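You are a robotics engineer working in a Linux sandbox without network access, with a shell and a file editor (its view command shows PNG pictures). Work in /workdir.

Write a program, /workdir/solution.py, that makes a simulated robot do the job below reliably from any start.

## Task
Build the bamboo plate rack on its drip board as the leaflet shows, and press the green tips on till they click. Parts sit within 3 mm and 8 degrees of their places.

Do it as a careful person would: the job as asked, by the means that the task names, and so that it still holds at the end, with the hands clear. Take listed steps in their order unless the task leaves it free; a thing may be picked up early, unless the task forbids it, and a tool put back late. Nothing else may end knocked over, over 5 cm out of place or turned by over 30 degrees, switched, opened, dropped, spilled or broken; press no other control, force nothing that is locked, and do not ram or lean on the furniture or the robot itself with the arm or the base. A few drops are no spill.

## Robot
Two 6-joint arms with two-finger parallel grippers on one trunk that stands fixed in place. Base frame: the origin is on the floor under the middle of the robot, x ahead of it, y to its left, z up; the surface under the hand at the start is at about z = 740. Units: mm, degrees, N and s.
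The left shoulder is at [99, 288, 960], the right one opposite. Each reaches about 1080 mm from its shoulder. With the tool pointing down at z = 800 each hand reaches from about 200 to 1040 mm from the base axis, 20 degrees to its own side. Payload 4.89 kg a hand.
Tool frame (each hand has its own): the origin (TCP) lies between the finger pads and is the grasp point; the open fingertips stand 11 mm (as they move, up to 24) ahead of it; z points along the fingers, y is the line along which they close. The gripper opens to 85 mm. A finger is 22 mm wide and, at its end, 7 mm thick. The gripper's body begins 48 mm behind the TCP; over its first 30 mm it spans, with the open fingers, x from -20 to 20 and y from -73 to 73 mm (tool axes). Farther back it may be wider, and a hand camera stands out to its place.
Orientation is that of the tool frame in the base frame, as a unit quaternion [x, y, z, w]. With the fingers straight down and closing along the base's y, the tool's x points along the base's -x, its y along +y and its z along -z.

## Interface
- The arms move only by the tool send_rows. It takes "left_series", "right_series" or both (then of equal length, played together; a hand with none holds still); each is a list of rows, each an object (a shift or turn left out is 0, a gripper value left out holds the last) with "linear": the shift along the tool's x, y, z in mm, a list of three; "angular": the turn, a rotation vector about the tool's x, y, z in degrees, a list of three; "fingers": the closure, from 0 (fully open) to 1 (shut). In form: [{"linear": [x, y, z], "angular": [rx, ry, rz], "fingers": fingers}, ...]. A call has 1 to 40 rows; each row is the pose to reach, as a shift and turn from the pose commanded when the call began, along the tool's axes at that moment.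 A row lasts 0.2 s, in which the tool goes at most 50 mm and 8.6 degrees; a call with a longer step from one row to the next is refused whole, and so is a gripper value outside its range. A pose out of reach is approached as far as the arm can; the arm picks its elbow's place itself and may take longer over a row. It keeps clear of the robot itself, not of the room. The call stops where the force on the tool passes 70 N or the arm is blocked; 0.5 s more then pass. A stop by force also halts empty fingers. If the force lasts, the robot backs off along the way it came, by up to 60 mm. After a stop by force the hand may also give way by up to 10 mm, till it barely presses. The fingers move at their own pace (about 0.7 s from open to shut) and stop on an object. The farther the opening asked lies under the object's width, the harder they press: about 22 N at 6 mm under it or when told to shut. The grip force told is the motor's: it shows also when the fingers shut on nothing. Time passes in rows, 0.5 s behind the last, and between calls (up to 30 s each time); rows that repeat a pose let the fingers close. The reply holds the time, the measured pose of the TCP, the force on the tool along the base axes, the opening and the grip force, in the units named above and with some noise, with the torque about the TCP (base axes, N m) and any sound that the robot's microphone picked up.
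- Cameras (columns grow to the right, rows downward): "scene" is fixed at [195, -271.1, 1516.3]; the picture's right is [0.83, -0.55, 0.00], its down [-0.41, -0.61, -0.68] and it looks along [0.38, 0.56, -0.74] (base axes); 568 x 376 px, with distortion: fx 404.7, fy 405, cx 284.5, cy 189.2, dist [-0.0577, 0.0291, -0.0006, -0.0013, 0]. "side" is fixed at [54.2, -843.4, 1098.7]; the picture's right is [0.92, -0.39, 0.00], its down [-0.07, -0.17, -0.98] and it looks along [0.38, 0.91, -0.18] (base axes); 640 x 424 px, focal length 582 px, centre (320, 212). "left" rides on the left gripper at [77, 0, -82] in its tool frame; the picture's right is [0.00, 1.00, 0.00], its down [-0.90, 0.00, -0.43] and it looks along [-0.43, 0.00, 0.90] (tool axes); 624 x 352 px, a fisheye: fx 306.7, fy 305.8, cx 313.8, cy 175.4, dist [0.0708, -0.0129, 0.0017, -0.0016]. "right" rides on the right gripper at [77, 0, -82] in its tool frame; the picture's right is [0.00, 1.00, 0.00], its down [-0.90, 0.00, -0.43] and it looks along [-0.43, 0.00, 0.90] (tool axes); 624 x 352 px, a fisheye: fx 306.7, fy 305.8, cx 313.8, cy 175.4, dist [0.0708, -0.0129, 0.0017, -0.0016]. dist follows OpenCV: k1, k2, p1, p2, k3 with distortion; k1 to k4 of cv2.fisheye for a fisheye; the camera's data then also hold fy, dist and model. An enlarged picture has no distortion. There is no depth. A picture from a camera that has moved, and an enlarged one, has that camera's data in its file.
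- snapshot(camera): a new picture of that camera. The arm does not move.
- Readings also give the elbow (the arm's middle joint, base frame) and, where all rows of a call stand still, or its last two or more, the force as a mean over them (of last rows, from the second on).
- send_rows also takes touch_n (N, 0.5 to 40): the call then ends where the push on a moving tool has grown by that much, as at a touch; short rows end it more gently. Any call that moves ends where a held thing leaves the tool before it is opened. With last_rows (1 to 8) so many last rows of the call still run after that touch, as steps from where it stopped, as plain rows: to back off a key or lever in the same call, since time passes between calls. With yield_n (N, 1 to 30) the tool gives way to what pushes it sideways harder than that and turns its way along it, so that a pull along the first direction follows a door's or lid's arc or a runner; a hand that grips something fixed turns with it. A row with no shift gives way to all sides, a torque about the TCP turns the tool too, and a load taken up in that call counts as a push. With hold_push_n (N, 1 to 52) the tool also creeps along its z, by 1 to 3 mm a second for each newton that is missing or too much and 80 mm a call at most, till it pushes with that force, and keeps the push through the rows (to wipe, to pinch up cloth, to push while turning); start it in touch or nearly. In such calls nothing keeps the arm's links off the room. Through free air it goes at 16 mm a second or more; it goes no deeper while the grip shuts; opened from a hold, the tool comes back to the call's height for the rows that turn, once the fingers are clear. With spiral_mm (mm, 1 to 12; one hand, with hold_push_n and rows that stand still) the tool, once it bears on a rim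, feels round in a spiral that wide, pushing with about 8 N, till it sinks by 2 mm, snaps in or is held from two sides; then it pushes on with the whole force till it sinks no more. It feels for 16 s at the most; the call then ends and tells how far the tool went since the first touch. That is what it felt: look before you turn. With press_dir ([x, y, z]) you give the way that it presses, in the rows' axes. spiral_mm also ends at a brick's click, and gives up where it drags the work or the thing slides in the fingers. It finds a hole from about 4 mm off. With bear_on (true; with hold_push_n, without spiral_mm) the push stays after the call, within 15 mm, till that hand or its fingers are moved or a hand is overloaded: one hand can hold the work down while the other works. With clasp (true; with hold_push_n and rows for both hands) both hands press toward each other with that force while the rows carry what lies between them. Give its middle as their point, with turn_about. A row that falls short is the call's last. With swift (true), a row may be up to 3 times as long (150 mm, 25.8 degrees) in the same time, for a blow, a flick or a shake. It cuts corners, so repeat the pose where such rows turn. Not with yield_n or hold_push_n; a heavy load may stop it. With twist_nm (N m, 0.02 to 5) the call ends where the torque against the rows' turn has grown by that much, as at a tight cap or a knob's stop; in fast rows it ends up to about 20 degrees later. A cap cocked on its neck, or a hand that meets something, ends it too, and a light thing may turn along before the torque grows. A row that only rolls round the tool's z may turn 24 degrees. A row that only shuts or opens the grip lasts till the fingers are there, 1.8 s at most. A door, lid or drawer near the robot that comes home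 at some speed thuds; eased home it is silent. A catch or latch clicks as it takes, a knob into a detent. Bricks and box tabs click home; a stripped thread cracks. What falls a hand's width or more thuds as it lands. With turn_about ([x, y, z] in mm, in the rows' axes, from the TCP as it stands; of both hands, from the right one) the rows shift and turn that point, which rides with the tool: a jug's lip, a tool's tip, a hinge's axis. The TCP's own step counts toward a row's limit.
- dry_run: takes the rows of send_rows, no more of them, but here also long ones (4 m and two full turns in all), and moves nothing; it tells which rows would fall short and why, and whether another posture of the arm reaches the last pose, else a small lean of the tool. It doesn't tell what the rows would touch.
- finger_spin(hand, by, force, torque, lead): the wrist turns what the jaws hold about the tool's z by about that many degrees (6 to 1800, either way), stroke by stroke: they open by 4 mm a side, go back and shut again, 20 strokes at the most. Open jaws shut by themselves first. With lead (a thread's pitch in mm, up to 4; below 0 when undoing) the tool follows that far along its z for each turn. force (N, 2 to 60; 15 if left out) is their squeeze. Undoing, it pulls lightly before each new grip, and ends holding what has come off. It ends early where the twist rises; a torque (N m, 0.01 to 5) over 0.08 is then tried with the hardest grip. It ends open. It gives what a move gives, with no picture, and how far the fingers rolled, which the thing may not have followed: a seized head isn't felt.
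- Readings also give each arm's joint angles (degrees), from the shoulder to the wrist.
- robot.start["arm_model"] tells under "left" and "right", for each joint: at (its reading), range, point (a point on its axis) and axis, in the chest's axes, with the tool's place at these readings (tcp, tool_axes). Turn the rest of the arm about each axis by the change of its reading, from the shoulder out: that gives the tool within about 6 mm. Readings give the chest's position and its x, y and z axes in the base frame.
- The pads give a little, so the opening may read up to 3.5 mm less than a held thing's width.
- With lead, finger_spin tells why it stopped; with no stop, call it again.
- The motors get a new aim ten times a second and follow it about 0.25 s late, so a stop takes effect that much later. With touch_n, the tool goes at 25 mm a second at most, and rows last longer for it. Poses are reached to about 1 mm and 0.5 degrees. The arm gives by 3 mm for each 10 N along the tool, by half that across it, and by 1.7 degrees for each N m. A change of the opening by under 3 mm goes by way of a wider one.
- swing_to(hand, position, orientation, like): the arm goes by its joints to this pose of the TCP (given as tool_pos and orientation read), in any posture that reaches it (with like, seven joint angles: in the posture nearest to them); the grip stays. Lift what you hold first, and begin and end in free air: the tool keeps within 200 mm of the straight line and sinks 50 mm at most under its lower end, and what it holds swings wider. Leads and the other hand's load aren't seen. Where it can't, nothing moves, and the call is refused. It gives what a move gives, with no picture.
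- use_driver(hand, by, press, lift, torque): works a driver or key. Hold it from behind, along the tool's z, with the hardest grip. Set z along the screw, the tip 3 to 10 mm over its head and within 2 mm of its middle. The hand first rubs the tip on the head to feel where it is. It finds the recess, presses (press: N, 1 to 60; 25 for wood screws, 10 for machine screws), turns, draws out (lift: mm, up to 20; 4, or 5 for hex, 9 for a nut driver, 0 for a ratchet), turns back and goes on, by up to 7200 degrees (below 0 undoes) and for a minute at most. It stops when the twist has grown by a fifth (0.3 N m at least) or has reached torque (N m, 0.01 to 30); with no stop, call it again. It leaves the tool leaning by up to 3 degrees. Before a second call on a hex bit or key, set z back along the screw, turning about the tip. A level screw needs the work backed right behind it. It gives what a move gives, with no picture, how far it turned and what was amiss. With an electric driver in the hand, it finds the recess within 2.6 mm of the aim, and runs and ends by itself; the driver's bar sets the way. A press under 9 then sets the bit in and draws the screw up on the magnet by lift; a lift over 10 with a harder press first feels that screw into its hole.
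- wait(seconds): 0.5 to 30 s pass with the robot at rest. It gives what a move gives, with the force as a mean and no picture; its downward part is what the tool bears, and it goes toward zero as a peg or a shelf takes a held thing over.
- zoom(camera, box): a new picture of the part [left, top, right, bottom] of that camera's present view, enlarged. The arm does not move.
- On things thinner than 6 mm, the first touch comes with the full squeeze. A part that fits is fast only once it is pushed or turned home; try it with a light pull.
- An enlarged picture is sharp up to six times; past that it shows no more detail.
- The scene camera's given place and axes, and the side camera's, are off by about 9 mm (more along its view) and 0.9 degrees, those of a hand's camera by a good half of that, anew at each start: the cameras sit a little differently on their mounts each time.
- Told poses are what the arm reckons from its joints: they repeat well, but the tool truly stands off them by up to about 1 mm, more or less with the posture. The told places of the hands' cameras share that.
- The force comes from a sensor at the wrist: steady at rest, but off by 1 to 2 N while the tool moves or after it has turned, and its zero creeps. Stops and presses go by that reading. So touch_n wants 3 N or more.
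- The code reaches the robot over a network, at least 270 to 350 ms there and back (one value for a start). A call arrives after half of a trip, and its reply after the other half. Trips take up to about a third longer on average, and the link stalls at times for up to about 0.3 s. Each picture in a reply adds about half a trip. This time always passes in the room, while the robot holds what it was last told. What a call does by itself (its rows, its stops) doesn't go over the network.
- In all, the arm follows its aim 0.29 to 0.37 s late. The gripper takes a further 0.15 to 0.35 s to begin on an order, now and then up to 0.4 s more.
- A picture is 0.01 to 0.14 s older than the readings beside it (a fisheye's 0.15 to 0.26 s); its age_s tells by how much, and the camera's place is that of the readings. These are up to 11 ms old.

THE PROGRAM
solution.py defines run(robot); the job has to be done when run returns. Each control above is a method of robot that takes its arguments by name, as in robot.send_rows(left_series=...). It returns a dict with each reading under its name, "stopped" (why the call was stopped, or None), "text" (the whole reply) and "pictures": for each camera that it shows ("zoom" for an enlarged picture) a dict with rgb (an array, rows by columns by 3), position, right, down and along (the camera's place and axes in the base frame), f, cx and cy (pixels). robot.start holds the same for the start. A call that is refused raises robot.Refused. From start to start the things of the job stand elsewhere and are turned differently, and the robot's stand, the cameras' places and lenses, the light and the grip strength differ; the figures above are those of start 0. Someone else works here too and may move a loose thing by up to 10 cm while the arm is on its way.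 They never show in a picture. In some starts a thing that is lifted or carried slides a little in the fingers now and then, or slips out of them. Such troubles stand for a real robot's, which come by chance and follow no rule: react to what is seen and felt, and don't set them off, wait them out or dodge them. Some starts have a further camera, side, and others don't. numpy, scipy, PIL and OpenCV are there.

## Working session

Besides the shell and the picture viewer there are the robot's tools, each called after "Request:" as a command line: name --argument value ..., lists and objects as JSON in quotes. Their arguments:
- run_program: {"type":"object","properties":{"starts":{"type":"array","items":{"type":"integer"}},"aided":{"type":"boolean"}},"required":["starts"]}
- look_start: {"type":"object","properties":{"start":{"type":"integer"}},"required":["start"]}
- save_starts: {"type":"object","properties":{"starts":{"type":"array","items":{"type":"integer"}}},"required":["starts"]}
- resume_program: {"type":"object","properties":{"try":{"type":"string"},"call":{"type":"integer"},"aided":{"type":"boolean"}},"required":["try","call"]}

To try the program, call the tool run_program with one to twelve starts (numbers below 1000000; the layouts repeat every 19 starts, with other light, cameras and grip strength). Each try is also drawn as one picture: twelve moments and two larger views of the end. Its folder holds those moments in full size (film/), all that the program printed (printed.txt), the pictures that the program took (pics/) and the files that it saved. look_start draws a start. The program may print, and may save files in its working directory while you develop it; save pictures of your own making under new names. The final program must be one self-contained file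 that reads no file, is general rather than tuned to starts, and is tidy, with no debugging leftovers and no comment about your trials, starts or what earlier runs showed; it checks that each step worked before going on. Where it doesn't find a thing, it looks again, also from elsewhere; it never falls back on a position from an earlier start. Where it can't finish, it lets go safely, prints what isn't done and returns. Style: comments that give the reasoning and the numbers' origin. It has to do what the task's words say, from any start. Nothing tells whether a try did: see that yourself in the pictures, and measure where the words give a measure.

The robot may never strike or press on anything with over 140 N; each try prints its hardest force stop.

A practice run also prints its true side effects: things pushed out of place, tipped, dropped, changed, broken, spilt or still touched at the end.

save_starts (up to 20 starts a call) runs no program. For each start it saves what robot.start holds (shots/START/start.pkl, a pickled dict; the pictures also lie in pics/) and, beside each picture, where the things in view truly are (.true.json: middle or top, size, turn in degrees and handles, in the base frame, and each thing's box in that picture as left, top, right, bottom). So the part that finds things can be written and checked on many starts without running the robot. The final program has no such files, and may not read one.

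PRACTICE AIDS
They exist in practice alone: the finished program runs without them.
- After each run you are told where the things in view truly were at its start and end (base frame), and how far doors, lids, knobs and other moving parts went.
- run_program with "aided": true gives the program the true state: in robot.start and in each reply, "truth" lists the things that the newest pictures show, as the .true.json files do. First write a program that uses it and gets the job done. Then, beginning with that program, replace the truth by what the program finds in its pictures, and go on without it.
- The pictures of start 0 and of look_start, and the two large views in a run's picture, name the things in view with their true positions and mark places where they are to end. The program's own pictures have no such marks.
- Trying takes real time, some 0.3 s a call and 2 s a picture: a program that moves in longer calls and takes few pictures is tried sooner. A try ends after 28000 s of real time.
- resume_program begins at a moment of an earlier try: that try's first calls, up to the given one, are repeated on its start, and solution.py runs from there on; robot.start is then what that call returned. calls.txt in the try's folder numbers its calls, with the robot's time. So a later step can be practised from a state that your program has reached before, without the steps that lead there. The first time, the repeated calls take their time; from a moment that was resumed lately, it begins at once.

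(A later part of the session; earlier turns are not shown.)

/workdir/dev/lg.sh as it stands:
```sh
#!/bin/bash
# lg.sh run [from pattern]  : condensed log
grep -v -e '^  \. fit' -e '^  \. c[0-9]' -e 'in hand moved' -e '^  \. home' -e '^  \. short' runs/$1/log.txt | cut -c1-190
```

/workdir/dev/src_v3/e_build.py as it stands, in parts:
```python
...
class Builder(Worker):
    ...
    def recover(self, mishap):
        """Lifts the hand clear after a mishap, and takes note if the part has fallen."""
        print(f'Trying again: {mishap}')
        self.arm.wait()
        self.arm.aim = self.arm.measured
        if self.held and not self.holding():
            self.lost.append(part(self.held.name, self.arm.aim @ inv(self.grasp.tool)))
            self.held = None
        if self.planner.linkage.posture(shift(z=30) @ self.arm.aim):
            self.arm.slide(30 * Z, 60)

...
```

```bash
cd /workdir && dev/lg.sh 020_start178 | grep -v -e '^  . plan.*t0.0).*to seat' | tail -n +5 | uniq | sed 's/Trying again: /!/; s/array//g' | cut -c1-150 | head -150
```

```text
== cross bar call 40 t=82.8
== cross bar call 57 t=115.1
  . DROP cross bar [770.68 470.95 801.78] call 64
!dropped cross bar
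  . hunt ('cross bar', [([771.  , 472.32, 779.71])]) call 67
  . examine cross bar [771.5, 472.5, 755.2] call 79 cross bar(772.2,471.9,740.6|168.4 t0.3)
  . plan cross bar(772.2,471.9,740.6|168.4 t0.3) w65.4 cost 19 yaw 78 lean [20. -4.] at [-0.   0.9 31.6] to seat
== long rail call 96 t=217.0
== long rail call 116 t=259.2
  . DROP long rail [460.87 352.44 797.84] call 124
!dropped long rail
  . hunt ('long rail', [([461.4 , 352.11, 782.81])]) call 127
  . examine long rail [444.7, 369.2, 755.2] call 139 long rail(453.8,355.2,740.5|124.1 t0.3)
  . plan long rail(453.8,355.2,740.5|124.1 t0.3) w18 cost 0 yaw 124 lean [ 0. -0.] at [-0.   0.  26.4] to seat
== short peg call 158 t=366.2
  . DROP short peg [822.63 339.37 876.2 ] call 166
!dropped short peg
  . hunt ('short peg', [([822.65, 338.87, 845.5 ])]) call 169
  . examine short peg [856.0, 323.5, 755.2] call 181 short peg(846.5,287.5,746.3|165.4 t90.0)
  . plan short peg(846.5,287.5,746.3|165.4 t90.0) w12 cost 64 yaw -104 lean [ 17. -13.] at [24.6 -3.2 45.3] to short peg(577.1,287.6,746.2|-70.0 t90.0
!stopped in row 1 (left hand): the held thing left the tool; the commanded pose is now the measured one
  . hunt ('short peg', [([857.31, 326.02, 776.78])]) call 191
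  . examine short peg [839.6, 336.4, 755.2] call 203 short peg(825.7,293.0,746.2|-17.5 t90.0)
  . plan NONE short peg(825.7,293.0,746.2|-17.5 t90.0)
  . stroke short peg(825.7,293.0,746.2|-17.5 t90.0) (np.float64(72.5312428426347), ([ 0., -0.,  0.])) [ 5.4  17.17  0.  ]
!the short peg had to be drawn into the open first
  . hunt ('short peg', [([843.07, 348.32, 746.24])]) call 210
  . examine short peg [836.8, 329.4, 755.2] call 222 short peg(825.9,293.1,746.4|164.6 t90.1)
  . plan NONE short peg(825.9,293.1,746.4|164.6 t90.1)
  . stroke short peg(825.9,293.1,746.4|164.6 t90.1) (np.float64(73.14883046519901), ([ 0., -0.,  0.])) [ 5.22 17.23  0.  ]
!the short peg had to be drawn into the open first
  . hunt ('short peg', [([842.72, 348.61, 746.26])]) call 230
  . examine short peg [837.1, 329.8, 755.2] call 242 short peg(825.9,293.6,746.7|163.0 t89.9)
  . plan NONE short peg(825.9,293.6,746.7|163.0 t89.9)
  . stroke short peg(825.9,293.6,746.7|163.0 t89.9) (np.float64(73.05668067691064), ([ 0., -0.,  0.])) [ 5.25 17.22  0.  ]
!the short peg had to be drawn into the open first
  . hunt ('short peg', [([842.85, 349.06, 746.81])]) call 250
  . examine short peg [837.0, 330.0, 755.2] call 262 short peg(825.9,293.8,746.3|-180.0 t90.1)
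  . plan NONE short peg(825.9,293.8,746.3|-180.0 t90.1)
  . stroke short peg(825.9,293.8,746.3|-180.0 t90.1) (np.float64(72.95064618742464), ([ 0., -0.,  0.])) [ 5.28 17.21  0.  ]
!the short peg had to be drawn into the open first
  . hunt ('short peg', [([842.87, 349.28, 746.24])]) call 270
  . examine short peg [837.2, 330.7, 755.2] call 282 short peg(825.7,294.2,746.1|-18.6 t89.8)
  . plan NONE short peg(825.7,294.2,746.1|-18.6 t89.8)
  . stroke short peg(825.7,294.2,746.1|-18.6 t89.8) (np.float64(72.85355964519404), ([ 0., -0.,  0.])) [ 5.31 17.2   0.  ]
!the short peg had to be drawn into the open first
  . hunt ('short peg', [([842.79, 349.67, 746.24])]) call 290
  . examine short peg [837.2, 330.3, 755.2] call 302 short peg(825.8,294.7,746.3|-17.3 t90.0)
  . plan NONE short peg(825.8,294.7,746.3|-17.3 t90.0)
  . stroke short peg(825.8,294.7,746.3|-17.3 t90.0) (np.float64(72.75024702102239), ([ 0., -0.,  0.])) [ 5.34 17.19  0.  ]
!the short peg had to be drawn into the open first
  . hunt ('short peg', [([843.03, 350.07, 746.28])]) call 310
  . examine short peg [837.3, 331.0, 755.2] call 322 short peg(825.9,295.0,746.6|164.5 t90.2)
  . plan NONE short peg(825.9,295.0,746.6|164.5 t90.2)
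  . stroke short peg(825.9,295.0,746.6|164.5 t90.2) (np.float64(72.75447295894747), ([ 0., -0.,  0.])) [ 5.34 17.19  0.  ]
!the short peg had to be drawn into the open first
  . hunt ('short peg', [([843.06, 350.4 , 746.53])]) call 330
  . examine short peg [837.4, 331.2, 755.2] call 342 short peg(826.0,295.0,746.2|163.1 t90.0)
  . plan NONE short peg(826.0,295.0,746.2|163.1 t90.0)
  . stroke short peg(826.0,295.0,746.2|163.1 t90.0) (np.float64(72.73713440436771), ([ 0., -0.,  0.])) [ 5.34 17.19  0.  ]
!the short peg had to be drawn into the open first
  . hunt ('short peg', [([843.2 , 350.34, 746.26])]) call 350
  . examine short peg [837.6, 331.8, 755.2] call 362 short peg(825.8,295.7,746.5|161.0 t89.9)
  . plan NONE short peg(825.8,295.7,746.5|161.0 t89.9)
  . stroke short peg(825.8,295.7,746.5|161.0 t89.9) (np.float64(72.46222764988168), ([ 0., -0.,  0.])) [ 5.42 17.16  0.  ]
!the short peg had to be drawn into the open first
  . hunt ('short peg', [([843.29, 351.02, 746.52])]) call 370
  . examine short peg [837.4, 332.0, 755.2] call 382 short peg(825.8,296.0,746.2|162.8 t90.0)
  . plan NONE short peg(825.8,296.0,746.2|162.8 t90.0)
  . stroke short peg(825.8,296.0,746.2|162.8 t90.0) (np.float64(72.43684557350446), ([ 0., -0.,  0.])) [ 5.43 17.16  0.  ]
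!the short peg had to be drawn into the open first
  . hunt ('short peg', [([843.32, 351.33, 746.2 ])]) call 390
  . examine short peg [837.3, 331.8, 755.2] call 402 short peg(826.0,296.1,746.7|156.4 t90.2)
  . plan NONE short peg(826.0,296.1,746.7|156.4 t90.2)
  . stroke short peg(826.0,296.1,746.7|156.4 t90.2) (np.float64(72.4159608184448), ([ 0., -0.,  0.])) [ 5.44 17.16  0.  ]
!the short peg had to be drawn into the open first
  . hunt ('short peg', [([843.47, 351.41, 746.56])]) call 410
  . examine short peg [837.8, 332.3, 755.2] call 422 short peg(825.9,296.2,746.4|164.9 t90.1)
  . plan NONE short peg(825.9,296.2,746.4|164.9 t90.1)
  . stroke short peg(825.9,296.2,746.4|164.9 t90.1) (np.float64(72.40231290061892), ([ 0., -0.,  0.])) [ 5.44 17.16  0.  ]
  . TRUTH new short peg [838.0, 335.0, 746.0] 163.0 90
!the short peg had to be drawn into the open first
SKIPPED a short peg could not be set in
== short peg call 430 t=1019.2
  . hunt ('short peg', [([843.46, 351.51, 746.33])]) call 430
  . examine short peg [837.7, 333.1, 755.2] call 442 short peg(825.8,296.7,746.7|-23.0 t90.2)
  . plan NONE short peg(825.8,296.7,746.7|-23.0 t90.2)
  . stroke short peg(825.8,296.7,746.7|-23.0 t90.2) (np.float64(72.24453369649322), ([ 0., -0.,  0.])) [ 5.49 17.14  0.  ]
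!the short peg had to be drawn into the open first
  . hunt ('short peg', [([843.53, 351.89, 746.56])]) call 450
  . examine short peg [837.8, 333.1, 755.2] call 462 short peg(825.8,297.3,746.2|-20.0 t89.9)
  . plan NONE short peg(825.8,297.3,746.2|-20.0 t89.9)
  . stroke short peg(825.8,297.3,746.2|-20.0 t89.9) (np.float64(71.97472404063254), ([ 0., -0.,  0.])) [ 5.57 17.12  0.  ]
!the short peg had to be drawn into the open first
  . hunt ('short peg', [([843.78, 352.48, 746.25])]) call 470
  . examine short peg [837.7, 333.2, 755.2] call 482 short peg(826.0,297.7,746.2|-9.5 t89.9)
  . plan short peg(826.0,297.7,746.2|-9.5 t89.9) w12 cost 69 yaw -111 lean [38. -5.] at [-23.9  -3.8  38.6] to short peg(577.1,287.6,746.2|110.0 t90.0
  . plan short peg(577.1,287.6,746.2|110.0 t90.0) w12 cost 14 yaw 20 lean [ 10. -28.] at [-22.8  -0.4  67.5] to seat
== short peg call 513 t=1219.0
== short peg call 531 t=1257.9
== short peg call 548 t=1292.5
  . DROP short peg [704.26  38.7  851.2 ] call 555
!dropped short peg
  . hunt ('short peg', [([703.7 ,  38.11, 824.11])]) call 558
  . examine short peg [711.1, 28.6, 755.2] call 570 short peg(704.0,37.9,750.5|-172.0 t0.1)
  . plan short peg(704.0,37.9,750.5|-172.0 t0.1) w12 cost 0 yaw 113 lean [ 0. -0.] at [-0.  0. 71.] to seat
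== short peg call 587 t=1370.1
  . DROP short peg [707.84 279.6  848.57] call 599
!dropped short peg
  . hunt ('short peg', [([708.41, 278.91, 818.14])]) call 602
  . examine short peg [556.1, 331.1, 755.2] call 614 short peg(576.9,370.9,746.7|-34.0 t89.9)
  . plan short peg(576.9,370.9,746.7|-34.0 t89.9) w12 cost 9 yaw -124 lean [ 25. -17.] at [-22.4   4.2  67.5] to seat
== tall peg call 635 t=1474.8
== tall peg call 654 t=1520.0
== tall peg call 671 t=1558.2
  . DROP tall peg [ 731.8   375.77 1000.89] call 679
!dropped tall peg
  . hunt ('tall peg', [([731.19, 375.27, 950.6 ])]) call 682
  . examine tall peg [790.6, 517.7, 755.2] call 694 tall peg(855.7,486.0,747.3|58.6 t90.5)
  . plan tall peg(855.7,486.0,747.3|58.6 t90.5) w12 cost 74 yaw -25 lean [27. 20.] at [-24.7   0.8  66.4] to tall peg(599.6,295.8,746.2|110.0 t90.0)
  . plan tall peg(599.6,295.8,746.2|110.0 t90.0) w12 cost 14 yaw 20 lean [ 10. -28.] at [-22.2  -5.1 108.5] to seat
== tall peg call 725 t=1687.2
  . DROP tall peg [780.03 132.88 914.2 ] call 733
!dropped tall peg
  . hunt ('tall peg', [([780.44, 133.03, 862.5 ])]) call 736
  . examine tall peg [752.6, 162.2, 755.2] call 748 tall peg(801.3,112.5,766.5|-108.6 t90.6)
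  . plan tall peg(801.3,112.5,766.5|-108.6 t90.6) w12 cost 9 yaw 134 lean [-21. -21.] at [-22.8   0.5 108.3] to seat
== tip call 765 t=1772.5
  . DROP tip [790.9  388.66 922.4 ] call 776
!dropped tip
  . hunt ('tip', [([791.4 , 388.42, 904.85])]) call 779
  . examine tip [761.7, 417.3, 755.2] call 791 False
  . examine tip [824.4, 454.5, 755.2] call 818 False
  . examine tip [848.0, 387.0, 755.2] call 830 False
  . examine tip [799.4, 418.7, 755.2] call 860 False
!the place of the tip was not where it had been
!the tip does not show in the fingers as it should
SKIPPED a tip could not be set in
== tip call 983 t=2288.8
!the tip does not show in the fingers as it should
!the tip is not where it was
  . hunt ('tip', [([542.19, 277.93, 748.45])]) call 1007
  . examine tip [559.3, 232.5, 755.2] call 1019 tip(563.2,223.6,748.7|19.7 t90.1)
  . plan tip(563.2,223.6,748.7|19.7 t90.1) w17 cost 9 yaw 110 lean [-28. -10.] at [-18.9  -7.2  13.9] to seat
!the tip did not go home
== tip call 1079 t=2482.9
  . DROP tip [638.33 273.4  888.8 ] call 1087
!dropped tip
  . hunt ('tip', [([637.69, 273.64, 868.65])]) call 1090
  . examine tip [647.3, 172.2, 755.2] call 1102 tip(647.3,169.3,758.1|-76.1 t151.0)
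```

```bash
cd /workdir && f(){ dev/lg.sh $1 | grep -v -e '^  . plan.*t0.0).*to seat' -e hunt | tail -n +5 | uniq | sed 's/Trying again: /!/; s/array//g; s/np.float64//' | cut -c1-130; }; f 020_start178 | awk '/== tip call 1079/,0'; echo; f 020_start186 | grep -v '^== [scl]'
```

```text
== tip call 1079 t=2482.9
  . DROP tip [638.33 273.4  888.8 ] call 1087
!dropped tip
  . examine tip [647.3, 172.2, 755.2] call 1102 tip(647.3,169.3,758.1|-76.1 t151.0)
  . plan tip(647.3,169.3,758.1|-76.1 t151.0) w17 cost 54 yaw 105 lean [-49. -17.] at [-20.4   1.5  -5.2] to tip(543.6,266.8,748.7|
  . plan tip(543.6,266.8,748.7|30.0 t90.0) w17 cost 9 yaw 120 lean [-26. -15.] at [-20.2  -1.4  13.9] to seat
== tip call 1151 t=2650.9
  . examine tip [824.3, 454.5, 755.2] call 1178 False
  . examine tip [848.2, 387.1, 755.2] call 1190 False
  . examine tip [799.1, 418.4, 755.2] call 1220 tip(793.6,384.9,889.9|82.0 t155.5)
  . plan tip(793.6,384.9,889.9|82.0 t155.5) w17 cost 34 yaw 164 lean [  8. -47.] at [  0.  -23.5  -4. ] to tip(545.8,268.6,748.7|5
!the tip is not where it was
  . examine tip [748.7, 397.7, 755.2] call 1237 False
  . examine tip [823.7, 455.5, 755.2] call 1264 False
  . examine tip [847.1, 387.2, 755.2] call 1276 False
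  . examine tip [799.1, 419.0, 755.2] call 1306 False
  . examine tip [823.5, 455.3, 755.2] call 1339 False
  . examine tip [847.7, 387.2, 755.2] call 1351 False
  . examine tip [798.9, 418.8, 755.2] call 1381 False
SKIPPED no tip is to be found
== spoon pot call 1387 t=3277.2
Not set in: 1 x short peg, 2 x tip

  . DROP cross bar [692.69 346.96 802.69] call 63
!dropped cross bar
  . examine cross bar [690.4, 327.5, 754.7] call 78 cross bar(690.7,330.0,749.8|-6.6 t0.8)
  . plan cross bar(690.7,330.0,749.8|-6.6 t0.8) w18 cost 6 yaw 173 lean [ -2. -20.] at [-6.6  0.  28.8] to seat
  . DROP short peg [651.69 266.65 858.49] call 247
!dropped short peg
  . examine short peg [686.4, 262.6, 754.7] call 262 False
  . examine short peg [687.4, 265.3, 754.7] call 274 short peg(657.9,268.3,753.5|14.5 t67.0)
  . plan short peg(657.9,268.3,753.5|14.5 t67.0) w12 cost 24 yaw -9 lean [ -2. -10.] at [-21.    3.5  49.9] to short peg(469.0,365
  . plan short peg(469.0,365.2,745.7|30.0 t90.0) w12 cost 9 yaw -60 lean [26. 15.] at [-22.5   3.8  67.5] to seat
  . DROP short peg [640.41 241.91 849.76] call 318
!dropped short peg
!the short peg did not go home
  . TRUTH new short peg [493.0, 346.0, 746.0] -10.0 90
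  . plan short peg(495.0,364.6,744.9|30.9 t60.0) w12 cost 0 yaw 80 lean [-0.  0.] at [14.6  8.4 72.8] to seat
!the short peg is not where it was
  . examine short peg [491.4, 339.9, 754.7] call 420 short peg(499.5,384.9,745.6|161.1 t89.7)
  . plan short peg(499.5,384.9,745.6|161.1 t89.7) w12 cost 9 yaw -100 lean [29. -5.] at [22.7 -0.9 67.6] to seat
== tall peg call 437 t=926.9
  . DROP tall peg [763.27 350.05 907.6 ] call 445
!dropped tall peg
  . examine tall peg [738.3, 419.8, 754.7] call 460 tall peg(763.1,359.3,755.1|179.8 t94.6)
  . plan tall peg(763.1,359.3,755.1|179.8 t94.6) w12 cost 29 yaw 112 lean [19.  7.] at [22.2  4.4 66.2] to tall peg(498.6,275.9,74
  . TRUTH new tall peg [489.0, 333.0, 746.0] -170.0 90
  . plan tall peg(498.6,275.9,744.9|-101.6 t60.0) w12 cost 0 yaw 100 lean [0. 0.] at [ 16.6   3.3 113.7] to seat
!the fingers missed the tall peg
  . examine tall peg [489.6, 327.1, 754.7] call 495 tall peg(499.5,270.4,745.8|9.4 t90.1)
  . plan tall peg(499.5,270.4,745.8|9.4 t90.1) w12 cost 0 yaw -80 lean [-0. -0.] at [-20.4  -2.3 104. ] to tall peg(500.1,393.6,74
  . plan tall peg(500.1,393.6,745.7|170.0 t90.0) w12 cost 9 yaw -100 lean [30. -5.] at [-22.6  -2.6 108.5] to seat
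== tall peg call 528 t=1141.2
  . DROP tall peg [712.13 -25.03 913.66] call 536
!dropped tall peg
  . examine tall peg [733.4, -24.2, 754.7] call 551 tall peg(712.5,-25.4,743.9|7.4 t0.0)
== tall peg call 572 t=1237.7
  . DROP tall peg [759.77  21.01 988.66] call 580
!dropped tall peg
  . examine tall peg [752.3, 16.9, 754.7] call 595 tall peg(765.8,7.3,743.0|-179.1 t0.1)
  . plan tall peg(765.8,7.3,743.0|-179.1 t0.1) w12 cost 0 yaw -104 lean [0. 0.] at [ -0.  -0. 115.] to seat
== tall peg call 614 t=1332.7
== tip call 632 t=1374.6
  . DROP tip [733.69 345.23 922.66] call 643
!dropped tip
  . examine tip [732.1, 303.8, 754.7] call 658 False
  . examine tip [755.5, 415.4, 754.7] call 685 False
  . examine tip [786.1, 323.6, 754.7] call 697 False
  . examine tip [733.9, 377.5, 754.7] call 727 False
!the place of the tip was not where it had been
!the tip did not go home
!the place of the tip was not where it had been
SKIPPED a tip could not be set in
== tip call 892 t=1998.2
== tip call 905 t=2022.5
== tip call 923 t=2060.2
  . examine tip [757.4, 411.8, 754.7] call 950 False
  . examine tip [784.9, 323.7, 754.7] call 962 False
  . examine tip [735.7, 378.1, 754.7] call 992 False
SKIPPED no tip is to be found
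  . DROP spoon pot [669.04 137.79 832.31] call 1010
!dropped spoon pot
Not set in: 2 x tip
```

```bash
cd /workdir && awk '/call 203/,/call 210/' runs/020_start178/log.txt | cut -c1-160;  awk '/call 181/,/call 191/' runs/020_start178/log.txt | cut -c1-160; cat dev/t17.py; cat dev/t20.py
```

```text
  . examine short peg [839.6, 336.4, 755.2] call 203 short peg(825.7,293.0,746.2|-17.5 t90.0)
  . plan NONE short peg(825.7,293.0,746.2|-17.5 t90.0)
  . stroke short peg(825.7,293.0,746.2|-17.5 t90.0) (np.float64(72.5312428426347), array([ 0., -0.,  0.])) [ 5.4  17.17  0.  ]
  . c205 t466.9 n12 {'touch_n': 4} p [843.3, 347.7, 775.8] y72.59 F [0.0, 0.2, 0.8] gap 0.0 stopped in row 12 (left hand): TOUCH
  . c207 t470.6 n8 {'touch_n': 15} p [848.6, 365.0, 775.6] y72.59 F [0.2, -0.6, 2.0] gap 0.0 
Trying again: the short peg had to be drawn into the open first
  . hunt ('short peg', [array([843.07, 348.32, 746.24])]) call 210
  . examine short peg [856.0, 323.5, 755.2] call 181 short peg(846.5,287.5,746.3|165.4 t90.0)
  . plan short peg(846.5,287.5,746.3|165.4 t90.0) w12 cost 64 yaw -104 lean [ 17. -13.] at [24.6 -3.2 45.3] to short peg(577.1,287.6,746.2|-70.0 t90.0)
  . fit v184 short peg(846.7,287.7,746.3|165.4 t90.0) x1 agree 0.85 moved [0.16 0.17 0.  ] [-0.   -0.    0.01]
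  . c186 t425.8 n6 {'touch_n': 5} p [855.6, 332.0, 770.9] y-104.39 F [0.0, 0.0, -0.2] gap 17.6 
  . c187 t427.4 n1  p [855.6, 332.0, 770.9] y-104.39 F [-0.1, 0.0, -0.1] gap 11.5 
  . c189 t430.0 n29  p [855.5, 332.0, 801.0] y-104.39 F [0.2, 0.0, -0.5] gap 0.0 stopped in row 1 (left hand): the held thing left the tool; the commanded pose 
Trying again: stopped in row 1 (left hand): the held thing left the tool; the commanded pose is now the measured one
  . hunt ('short peg', [array([857.31, 326.02, 776.78])]) call 191
exec(open('/workdir/dev/off.py').read())
run=sys.argv[1]; a=int(sys.argv[2]); n=int(sys.argv[3])
ns=[k for k in nums(run) if k>=a][:n]
ims=[]
for k in ns:
    im=draw(load(run,k),[]); im=cv2.resize(im,(624,624)); cv2.putText(im,str(k),(5,35),0,1.2,(0,0,255),2); ims.append(im)
cv2.imwrite('/tmp/b.png',grid(ims,4 if n>6 else 3,310 if n>6 else 420))
# replay the examine calls of a run
exec(open('/workdir/dev/off.py').read())
import re
def cases(run):
    N=nums(run); last=None; out=[]
    for l in open(f'runs/{run}/log.txt'):
        m=re.match(r'  \. fit v(\d+) ',l)
        if m: last=int(m[1])
        m=re.match(r'  \. examine ([a-z ]+)\(([-\d.]+),([-\d.]+),([-\d.]+)\|([-\d.]+) t([\d.]+)\) (.*)',l)
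        if m and last:
            i=N.index(last); out.append((m[1],[float(x) for x in m.groups()[1:6]],N[i:i+3],m[7])); last=None
    return out
def groups_for(name,r,view):
    low,high=SHAPES[name].bounds
    if name in HOLES: att=[spin(X, roll) for roll in (0, 90, 180, 270)]; slopes=span(.5,.05)
    elif name in TENON: att=[spin(Y, 90), spin(Y, -90)]; slopes=span(.8,.08)
    else: att=[np.eye(4), spin(Y, 180)] + [spin(Z, a) @ spin(Y, 90) for a in range(0, 360, 20)]; slopes=[0]
    spot=part(name,pose(r[:3],r[3]*Z)@att[0]).middle; sight=Z
    lines = [unit(carry(spin(Z, r[3]), X) + slope * sight) for slope in sorted(slopes, key=abs)]
    frames = np.array([pose(spot + up * sight + on * line, heading(line) * Z) @ spin(Y, angle_between(line, Z) - 90) for line in lines for up in np.arange(0, 58, 3) for on in (0, -4, 4, -8, 8, -12, 12)])
    return [frames @ t @ pose(-(low + high) / 2) for t in att]
if __name__=='__main__':
  ims=[]
  for run in sys.argv[1:]:
    for name,r,ns,res in cases(run)[:int(os.environ.get('N',14))]:
        vs=[load(run,k) for k in ns]; known=vs[0].bodies
        log=[]
        spot=np.r_[part(name,pose(r[:3],r[3]*Z)@spin(Y,90*(name in TENON))).middle[:2],755]
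        T=[Traces(v,name,known,tint(run)) for v in vs]
        b=recognise(T,spot,vs[0].d['table'],known)
        if log: ims+=[x for t in T for x in (cv2.resize(draw(t.view,[[b]] if b else [],known),(300,300),interpolation=cv2.INTER_AREA),)]+[cv2.resize(cv2.cvtColor(np.uint8(127+127*T[1].map),8),(300,300))]
        print(run,ns,name,r[:2],'->',b and desc(b),[(round(float(a),2),round(float(b),2)) for a,b in sorted(log,key=sum)[::-1][:3]])
  cv2.imwrite('/tmp/b.png',grid(ims[:32],8,190))
```

```bash
cd /workdir && export OMP_NUM_THREADS=1 && python3 dev/t17.py 020_start186 646 4 && cp /tmp/b.png /tmp/b1.png && python3 dev/t17.py 020_start178 779 4 && python3 -c "
import cv2,numpy as np
a=cv2.imread('/tmp/b1.png');b=cv2.imread('/tmp/b.png')
f=lambda a:np.hstack([a[:420],a[420:,:420]])
cv2.imwrite('/tmp/b.png',cv2.resize(np.vstack([f(a),f(b)]),None,fx=.8,fy=.8,interpolation=cv2.INTER_AREA))"
```

```text
(no output)
```

View /tmp/b.png

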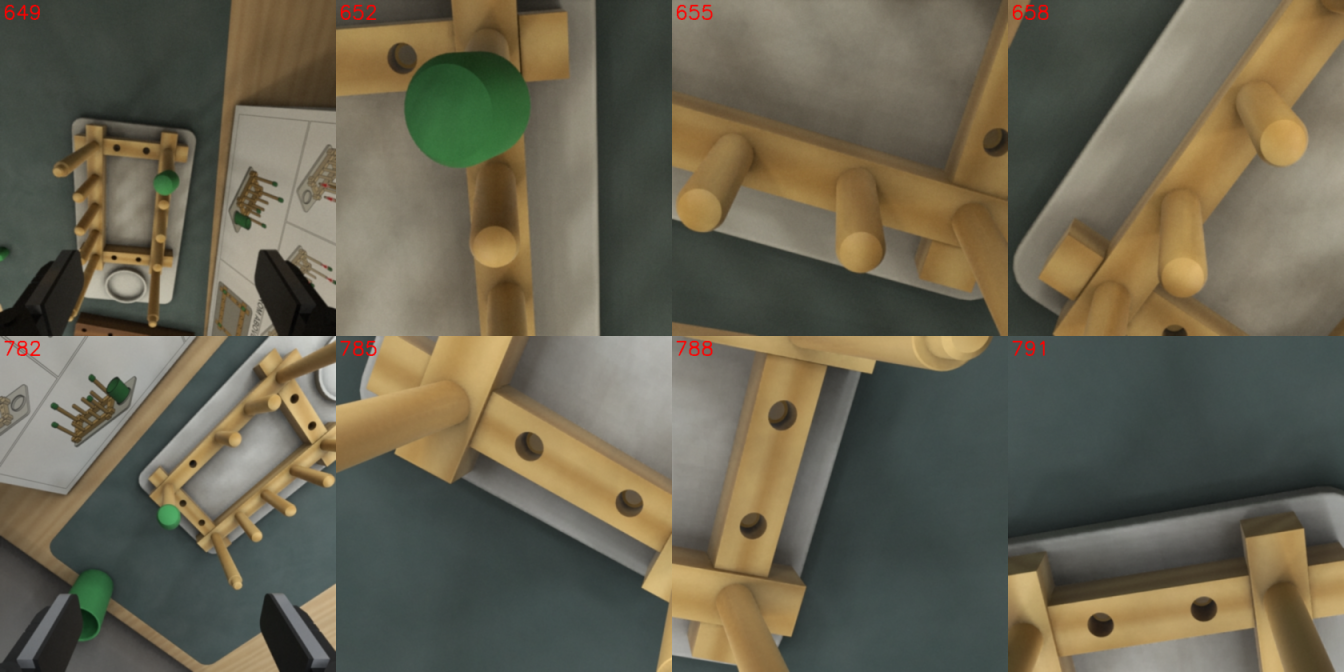

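```bash
cd /workdir && f(){ dev/lg.sh $1 | grep -v -e '^  . plan.*t0.0).*to seat' -e hunt | tail -n +5 | sed 's/Trying again: /!/; s/array//g; s/np.float64//' | cut -c1-130 | awk '!s[$0]++'; }; f 020_start176 | grep -v '^== '; echo; f 020_start174 | grep -v '^== '
```

```text
  . TRUTH new cross bar [486.0, 440.0, 762.0] -54.0 0
  . DROP long rail [733.38 208.41 822.64] call 107
!dropped long rail
  . examine long rail [653.8, 292.6, 753.9] call 122 long rail(655.8,238.8,768.4|-92.4 t11.9)
  . plan long rail(655.8,238.8,768.4|-92.4 t11.9) w18 cost 3 yaw 87 lean [-10.   5.] at [ 0.4 -0.  28.2] to seat
  . DROP short peg [568.79  81.59 874.93] call 179
!dropped short peg
  . examine short peg [568.8, 91.7, 753.9] call 194 short peg(567.6,81.7,748.0|155.6 t0.4)
  . plan short peg(567.6,81.7,748.0|155.6 t0.4) w12 cost 0 yaw -99 lean [0. 0.] at [-0.  0. 71.] to seat
  . DROP short peg [707.15 297.25 871.26] call 220
  . examine short peg [713.6, 333.6, 753.9] call 235 short peg(707.6,299.5,750.8|109.2 t67.5)
  . plan NONE short peg(707.6,299.5,750.8|109.2 t67.5)
  . stroke short peg(707.6,299.5,750.8|109.2 t67.5) ((81.26992193584314), ([14.83, -2.28,  0.  ])) [ -8.2  -53.37   0.  ]
!the short peg had to be drawn into the open first
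  . examine short peg [713.2, 329.7, 753.9] call 254 False
  . examine short peg [713.8, 322.6, 753.9] call 266 short peg(707.7,299.2,753.2|119.2 t71.1)
  . plan NONE short peg(707.7,299.2,753.2|119.2 t71.1)
  . stroke short peg(707.7,299.2,753.2|119.2 t71.1) ((81.1990620377411), ([29.65, -4.59,  0.  ])) [ -8.26 -53.36   0.  ]
  . examine short peg [712.3, 329.8, 753.9] call 283 short peg(707.4,299.1,753.1|-97.7 t71.1)
  . plan NONE short peg(707.4,299.1,753.1|-97.7 t71.1)
  . stroke short peg(707.4,299.1,753.1|-97.7 t71.1) ((81.3722770757638), ([29.66, -4.5 ,  0.  ])) [ -8.1  -53.39   0.  ]
  . examine short peg [712.5, 329.8, 753.9] call 301 short peg(707.4,299.1,752.5|96.1 t71.4)
  . plan NONE short peg(707.4,299.1,752.5|96.1 t71.4)
!the short peg is out of the reach of the fingers
SKIPPED a short peg could not be set in
  . DROP short peg [717.03 261.17 858.05] call 332
  . TRUTH new short peg [682.0, 266.0, 769.0] -101.0 69
  . examine short peg [684.5, 262.8, 753.9] call 347 short peg(717.5,261.6,750.4|-38.1 t62.9)
  . plan short peg(717.5,261.6,750.4|-38.1 t62.9) w12 cost 4 yaw -6 lean [ -1. -10.] at [16.8  4.8 76.2] to seat
  . DROP tall peg [ 692.86  277.17 1014.47] call 471
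!dropped tall peg
  . examine tall peg [699.7, 328.9, 753.9] call 486 tall peg(700.7,279.7,752.9|111.5 t75.3)
  . plan NONE tall peg(700.7,279.7,752.9|111.5 t75.3)
!the tall peg is out of the reach of the fingers
SKIPPED a tall peg could not be set in
  . DROP tip [709.81  58.72 922.82] call 541
!dropped tip
  . examine tip [705.4, 14.2, 753.9] call 556 tip(705.7,14.8,739.0|6.1 t0.4)
  . plan NONE tip(705.7,14.8,739.0|6.1 t0.4)
  . DROP spoon pot [679.22 161.25 838.24] call 619
!dropped spoon pot
Not set in: 1 x short peg, 1 x tall peg, 1 x tip

  . TRUTH new long rail [466.0, 263.0, 751.0] -87.0 0
!the long rail is not where it was
  . examine long rail [464.3, 285.4, 754.8] call 95 long rail(465.4,262.7,740.0|93.3 t0.2)
  . plan long rail(465.4,262.7,740.0|93.3 t0.2) w18 cost 0 yaw 93 lean [-0.  0.] at [ 0.   0.  26.4] to seat
  . plan tip(623.0,455.7,739.8|0.0 t0.0) w17 cost 9 yaw -60 lean [26. 15.] at [ 2.8 -4.9 28.7] to tip(459.1,195.0,739.8|-0.0 t0.0)
  . DROP short peg [553.65  77.28 840.8 ] call 152
!dropped short peg
!the short peg does not show in the fingers as it should
  . TRUTH new short peg [355.0, 124.0, 746.0] 171.0 90
  . plan short peg(360.0,154.2,745.0|-26.1 t60.0) w12 cost 0 yaw -100 lean [-0.  0.] at [-8.4 14.6 72.7] to seat
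!the short peg is not where it was
  . examine short peg [356.2, 126.8, 754.8] call 194 short peg(361.8,163.0,745.7|171.0 t89.9)
  . plan short peg(361.8,163.0,745.7|171.0 t89.9) w12 cost 9 yaw -99 lean [30. -5.] at [-22.4  -4.   67.5] to seat
  . DROP short peg [640.09 131.57 875.8 ] call 239
  . examine short peg [589.8, 146.4, 754.8] call 254 short peg(588.4,107.4,757.2|178.6 t90.2)
  . plan short peg(588.4,107.4,757.2|178.6 t90.2) w12 cost 14 yaw -93 lean [-30.   1.] at [-22.4   4.4  67.4] to seat
  . DROP tall peg [708.5  360.44 890.46] call 341
!dropped tall peg
  . examine tall peg [665.2, 329.6, 754.8] call 356 False
  . examine tall peg [664.8, 333.8, 754.8] call 368 tall peg(711.4,355.9,777.4|-64.8 t89.4)
  . plan NONE tall peg(711.4,355.9,777.4|-64.8 t89.4)
!the tall peg is out of the reach of the fingers
SKIPPED a tall peg could not be set in
  . DROP tall peg [672.77 124.84 913.8 ] call 440
  . examine tall peg [670.0, 124.4, 754.8] call 455 tall peg(701.0,78.2,768.0|-5.5 t91.5)
  . plan tall peg(701.0,78.2,768.0|-5.5 t91.5) w12 cost 17 yaw -56 lean [-31. -21.] at [-22.4  -0.7 110.4] to seat
  . DROP tip [701.82 209.53 909.72] call 488
!dropped tip
!the tip did not go home
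  . TRUTH new tall peg [697.0, 206.0, 820.0] -83.0 4
  . DROP tip [608.17 348.64 926.3 ] call 604
  . examine tip [602.3, 335.8, 754.8] call 619 tip(601.9,337.1,751.4|-35.1 t0.7)
  . plan NONE tip(601.9,337.1,751.4|-35.1 t0.7)
  . DROP spoon pot [ 578.55  264.03 1065.99] call 662
!dropped spoon pot
  . examine spoon pot [297.2, 341.7, 754.8] call 677 spoon pot(222.0,338.7,767.6|55.7 t89.3)
  . plan spoon pot(222.0,338.7,767.6|55.7 t89.3) w56 cost 9 yaw -6 lean [ 3. 30.] at [-6.4  0.1 69.8] to seat
Not set in: 1 x tall peg, 1 x tip
```

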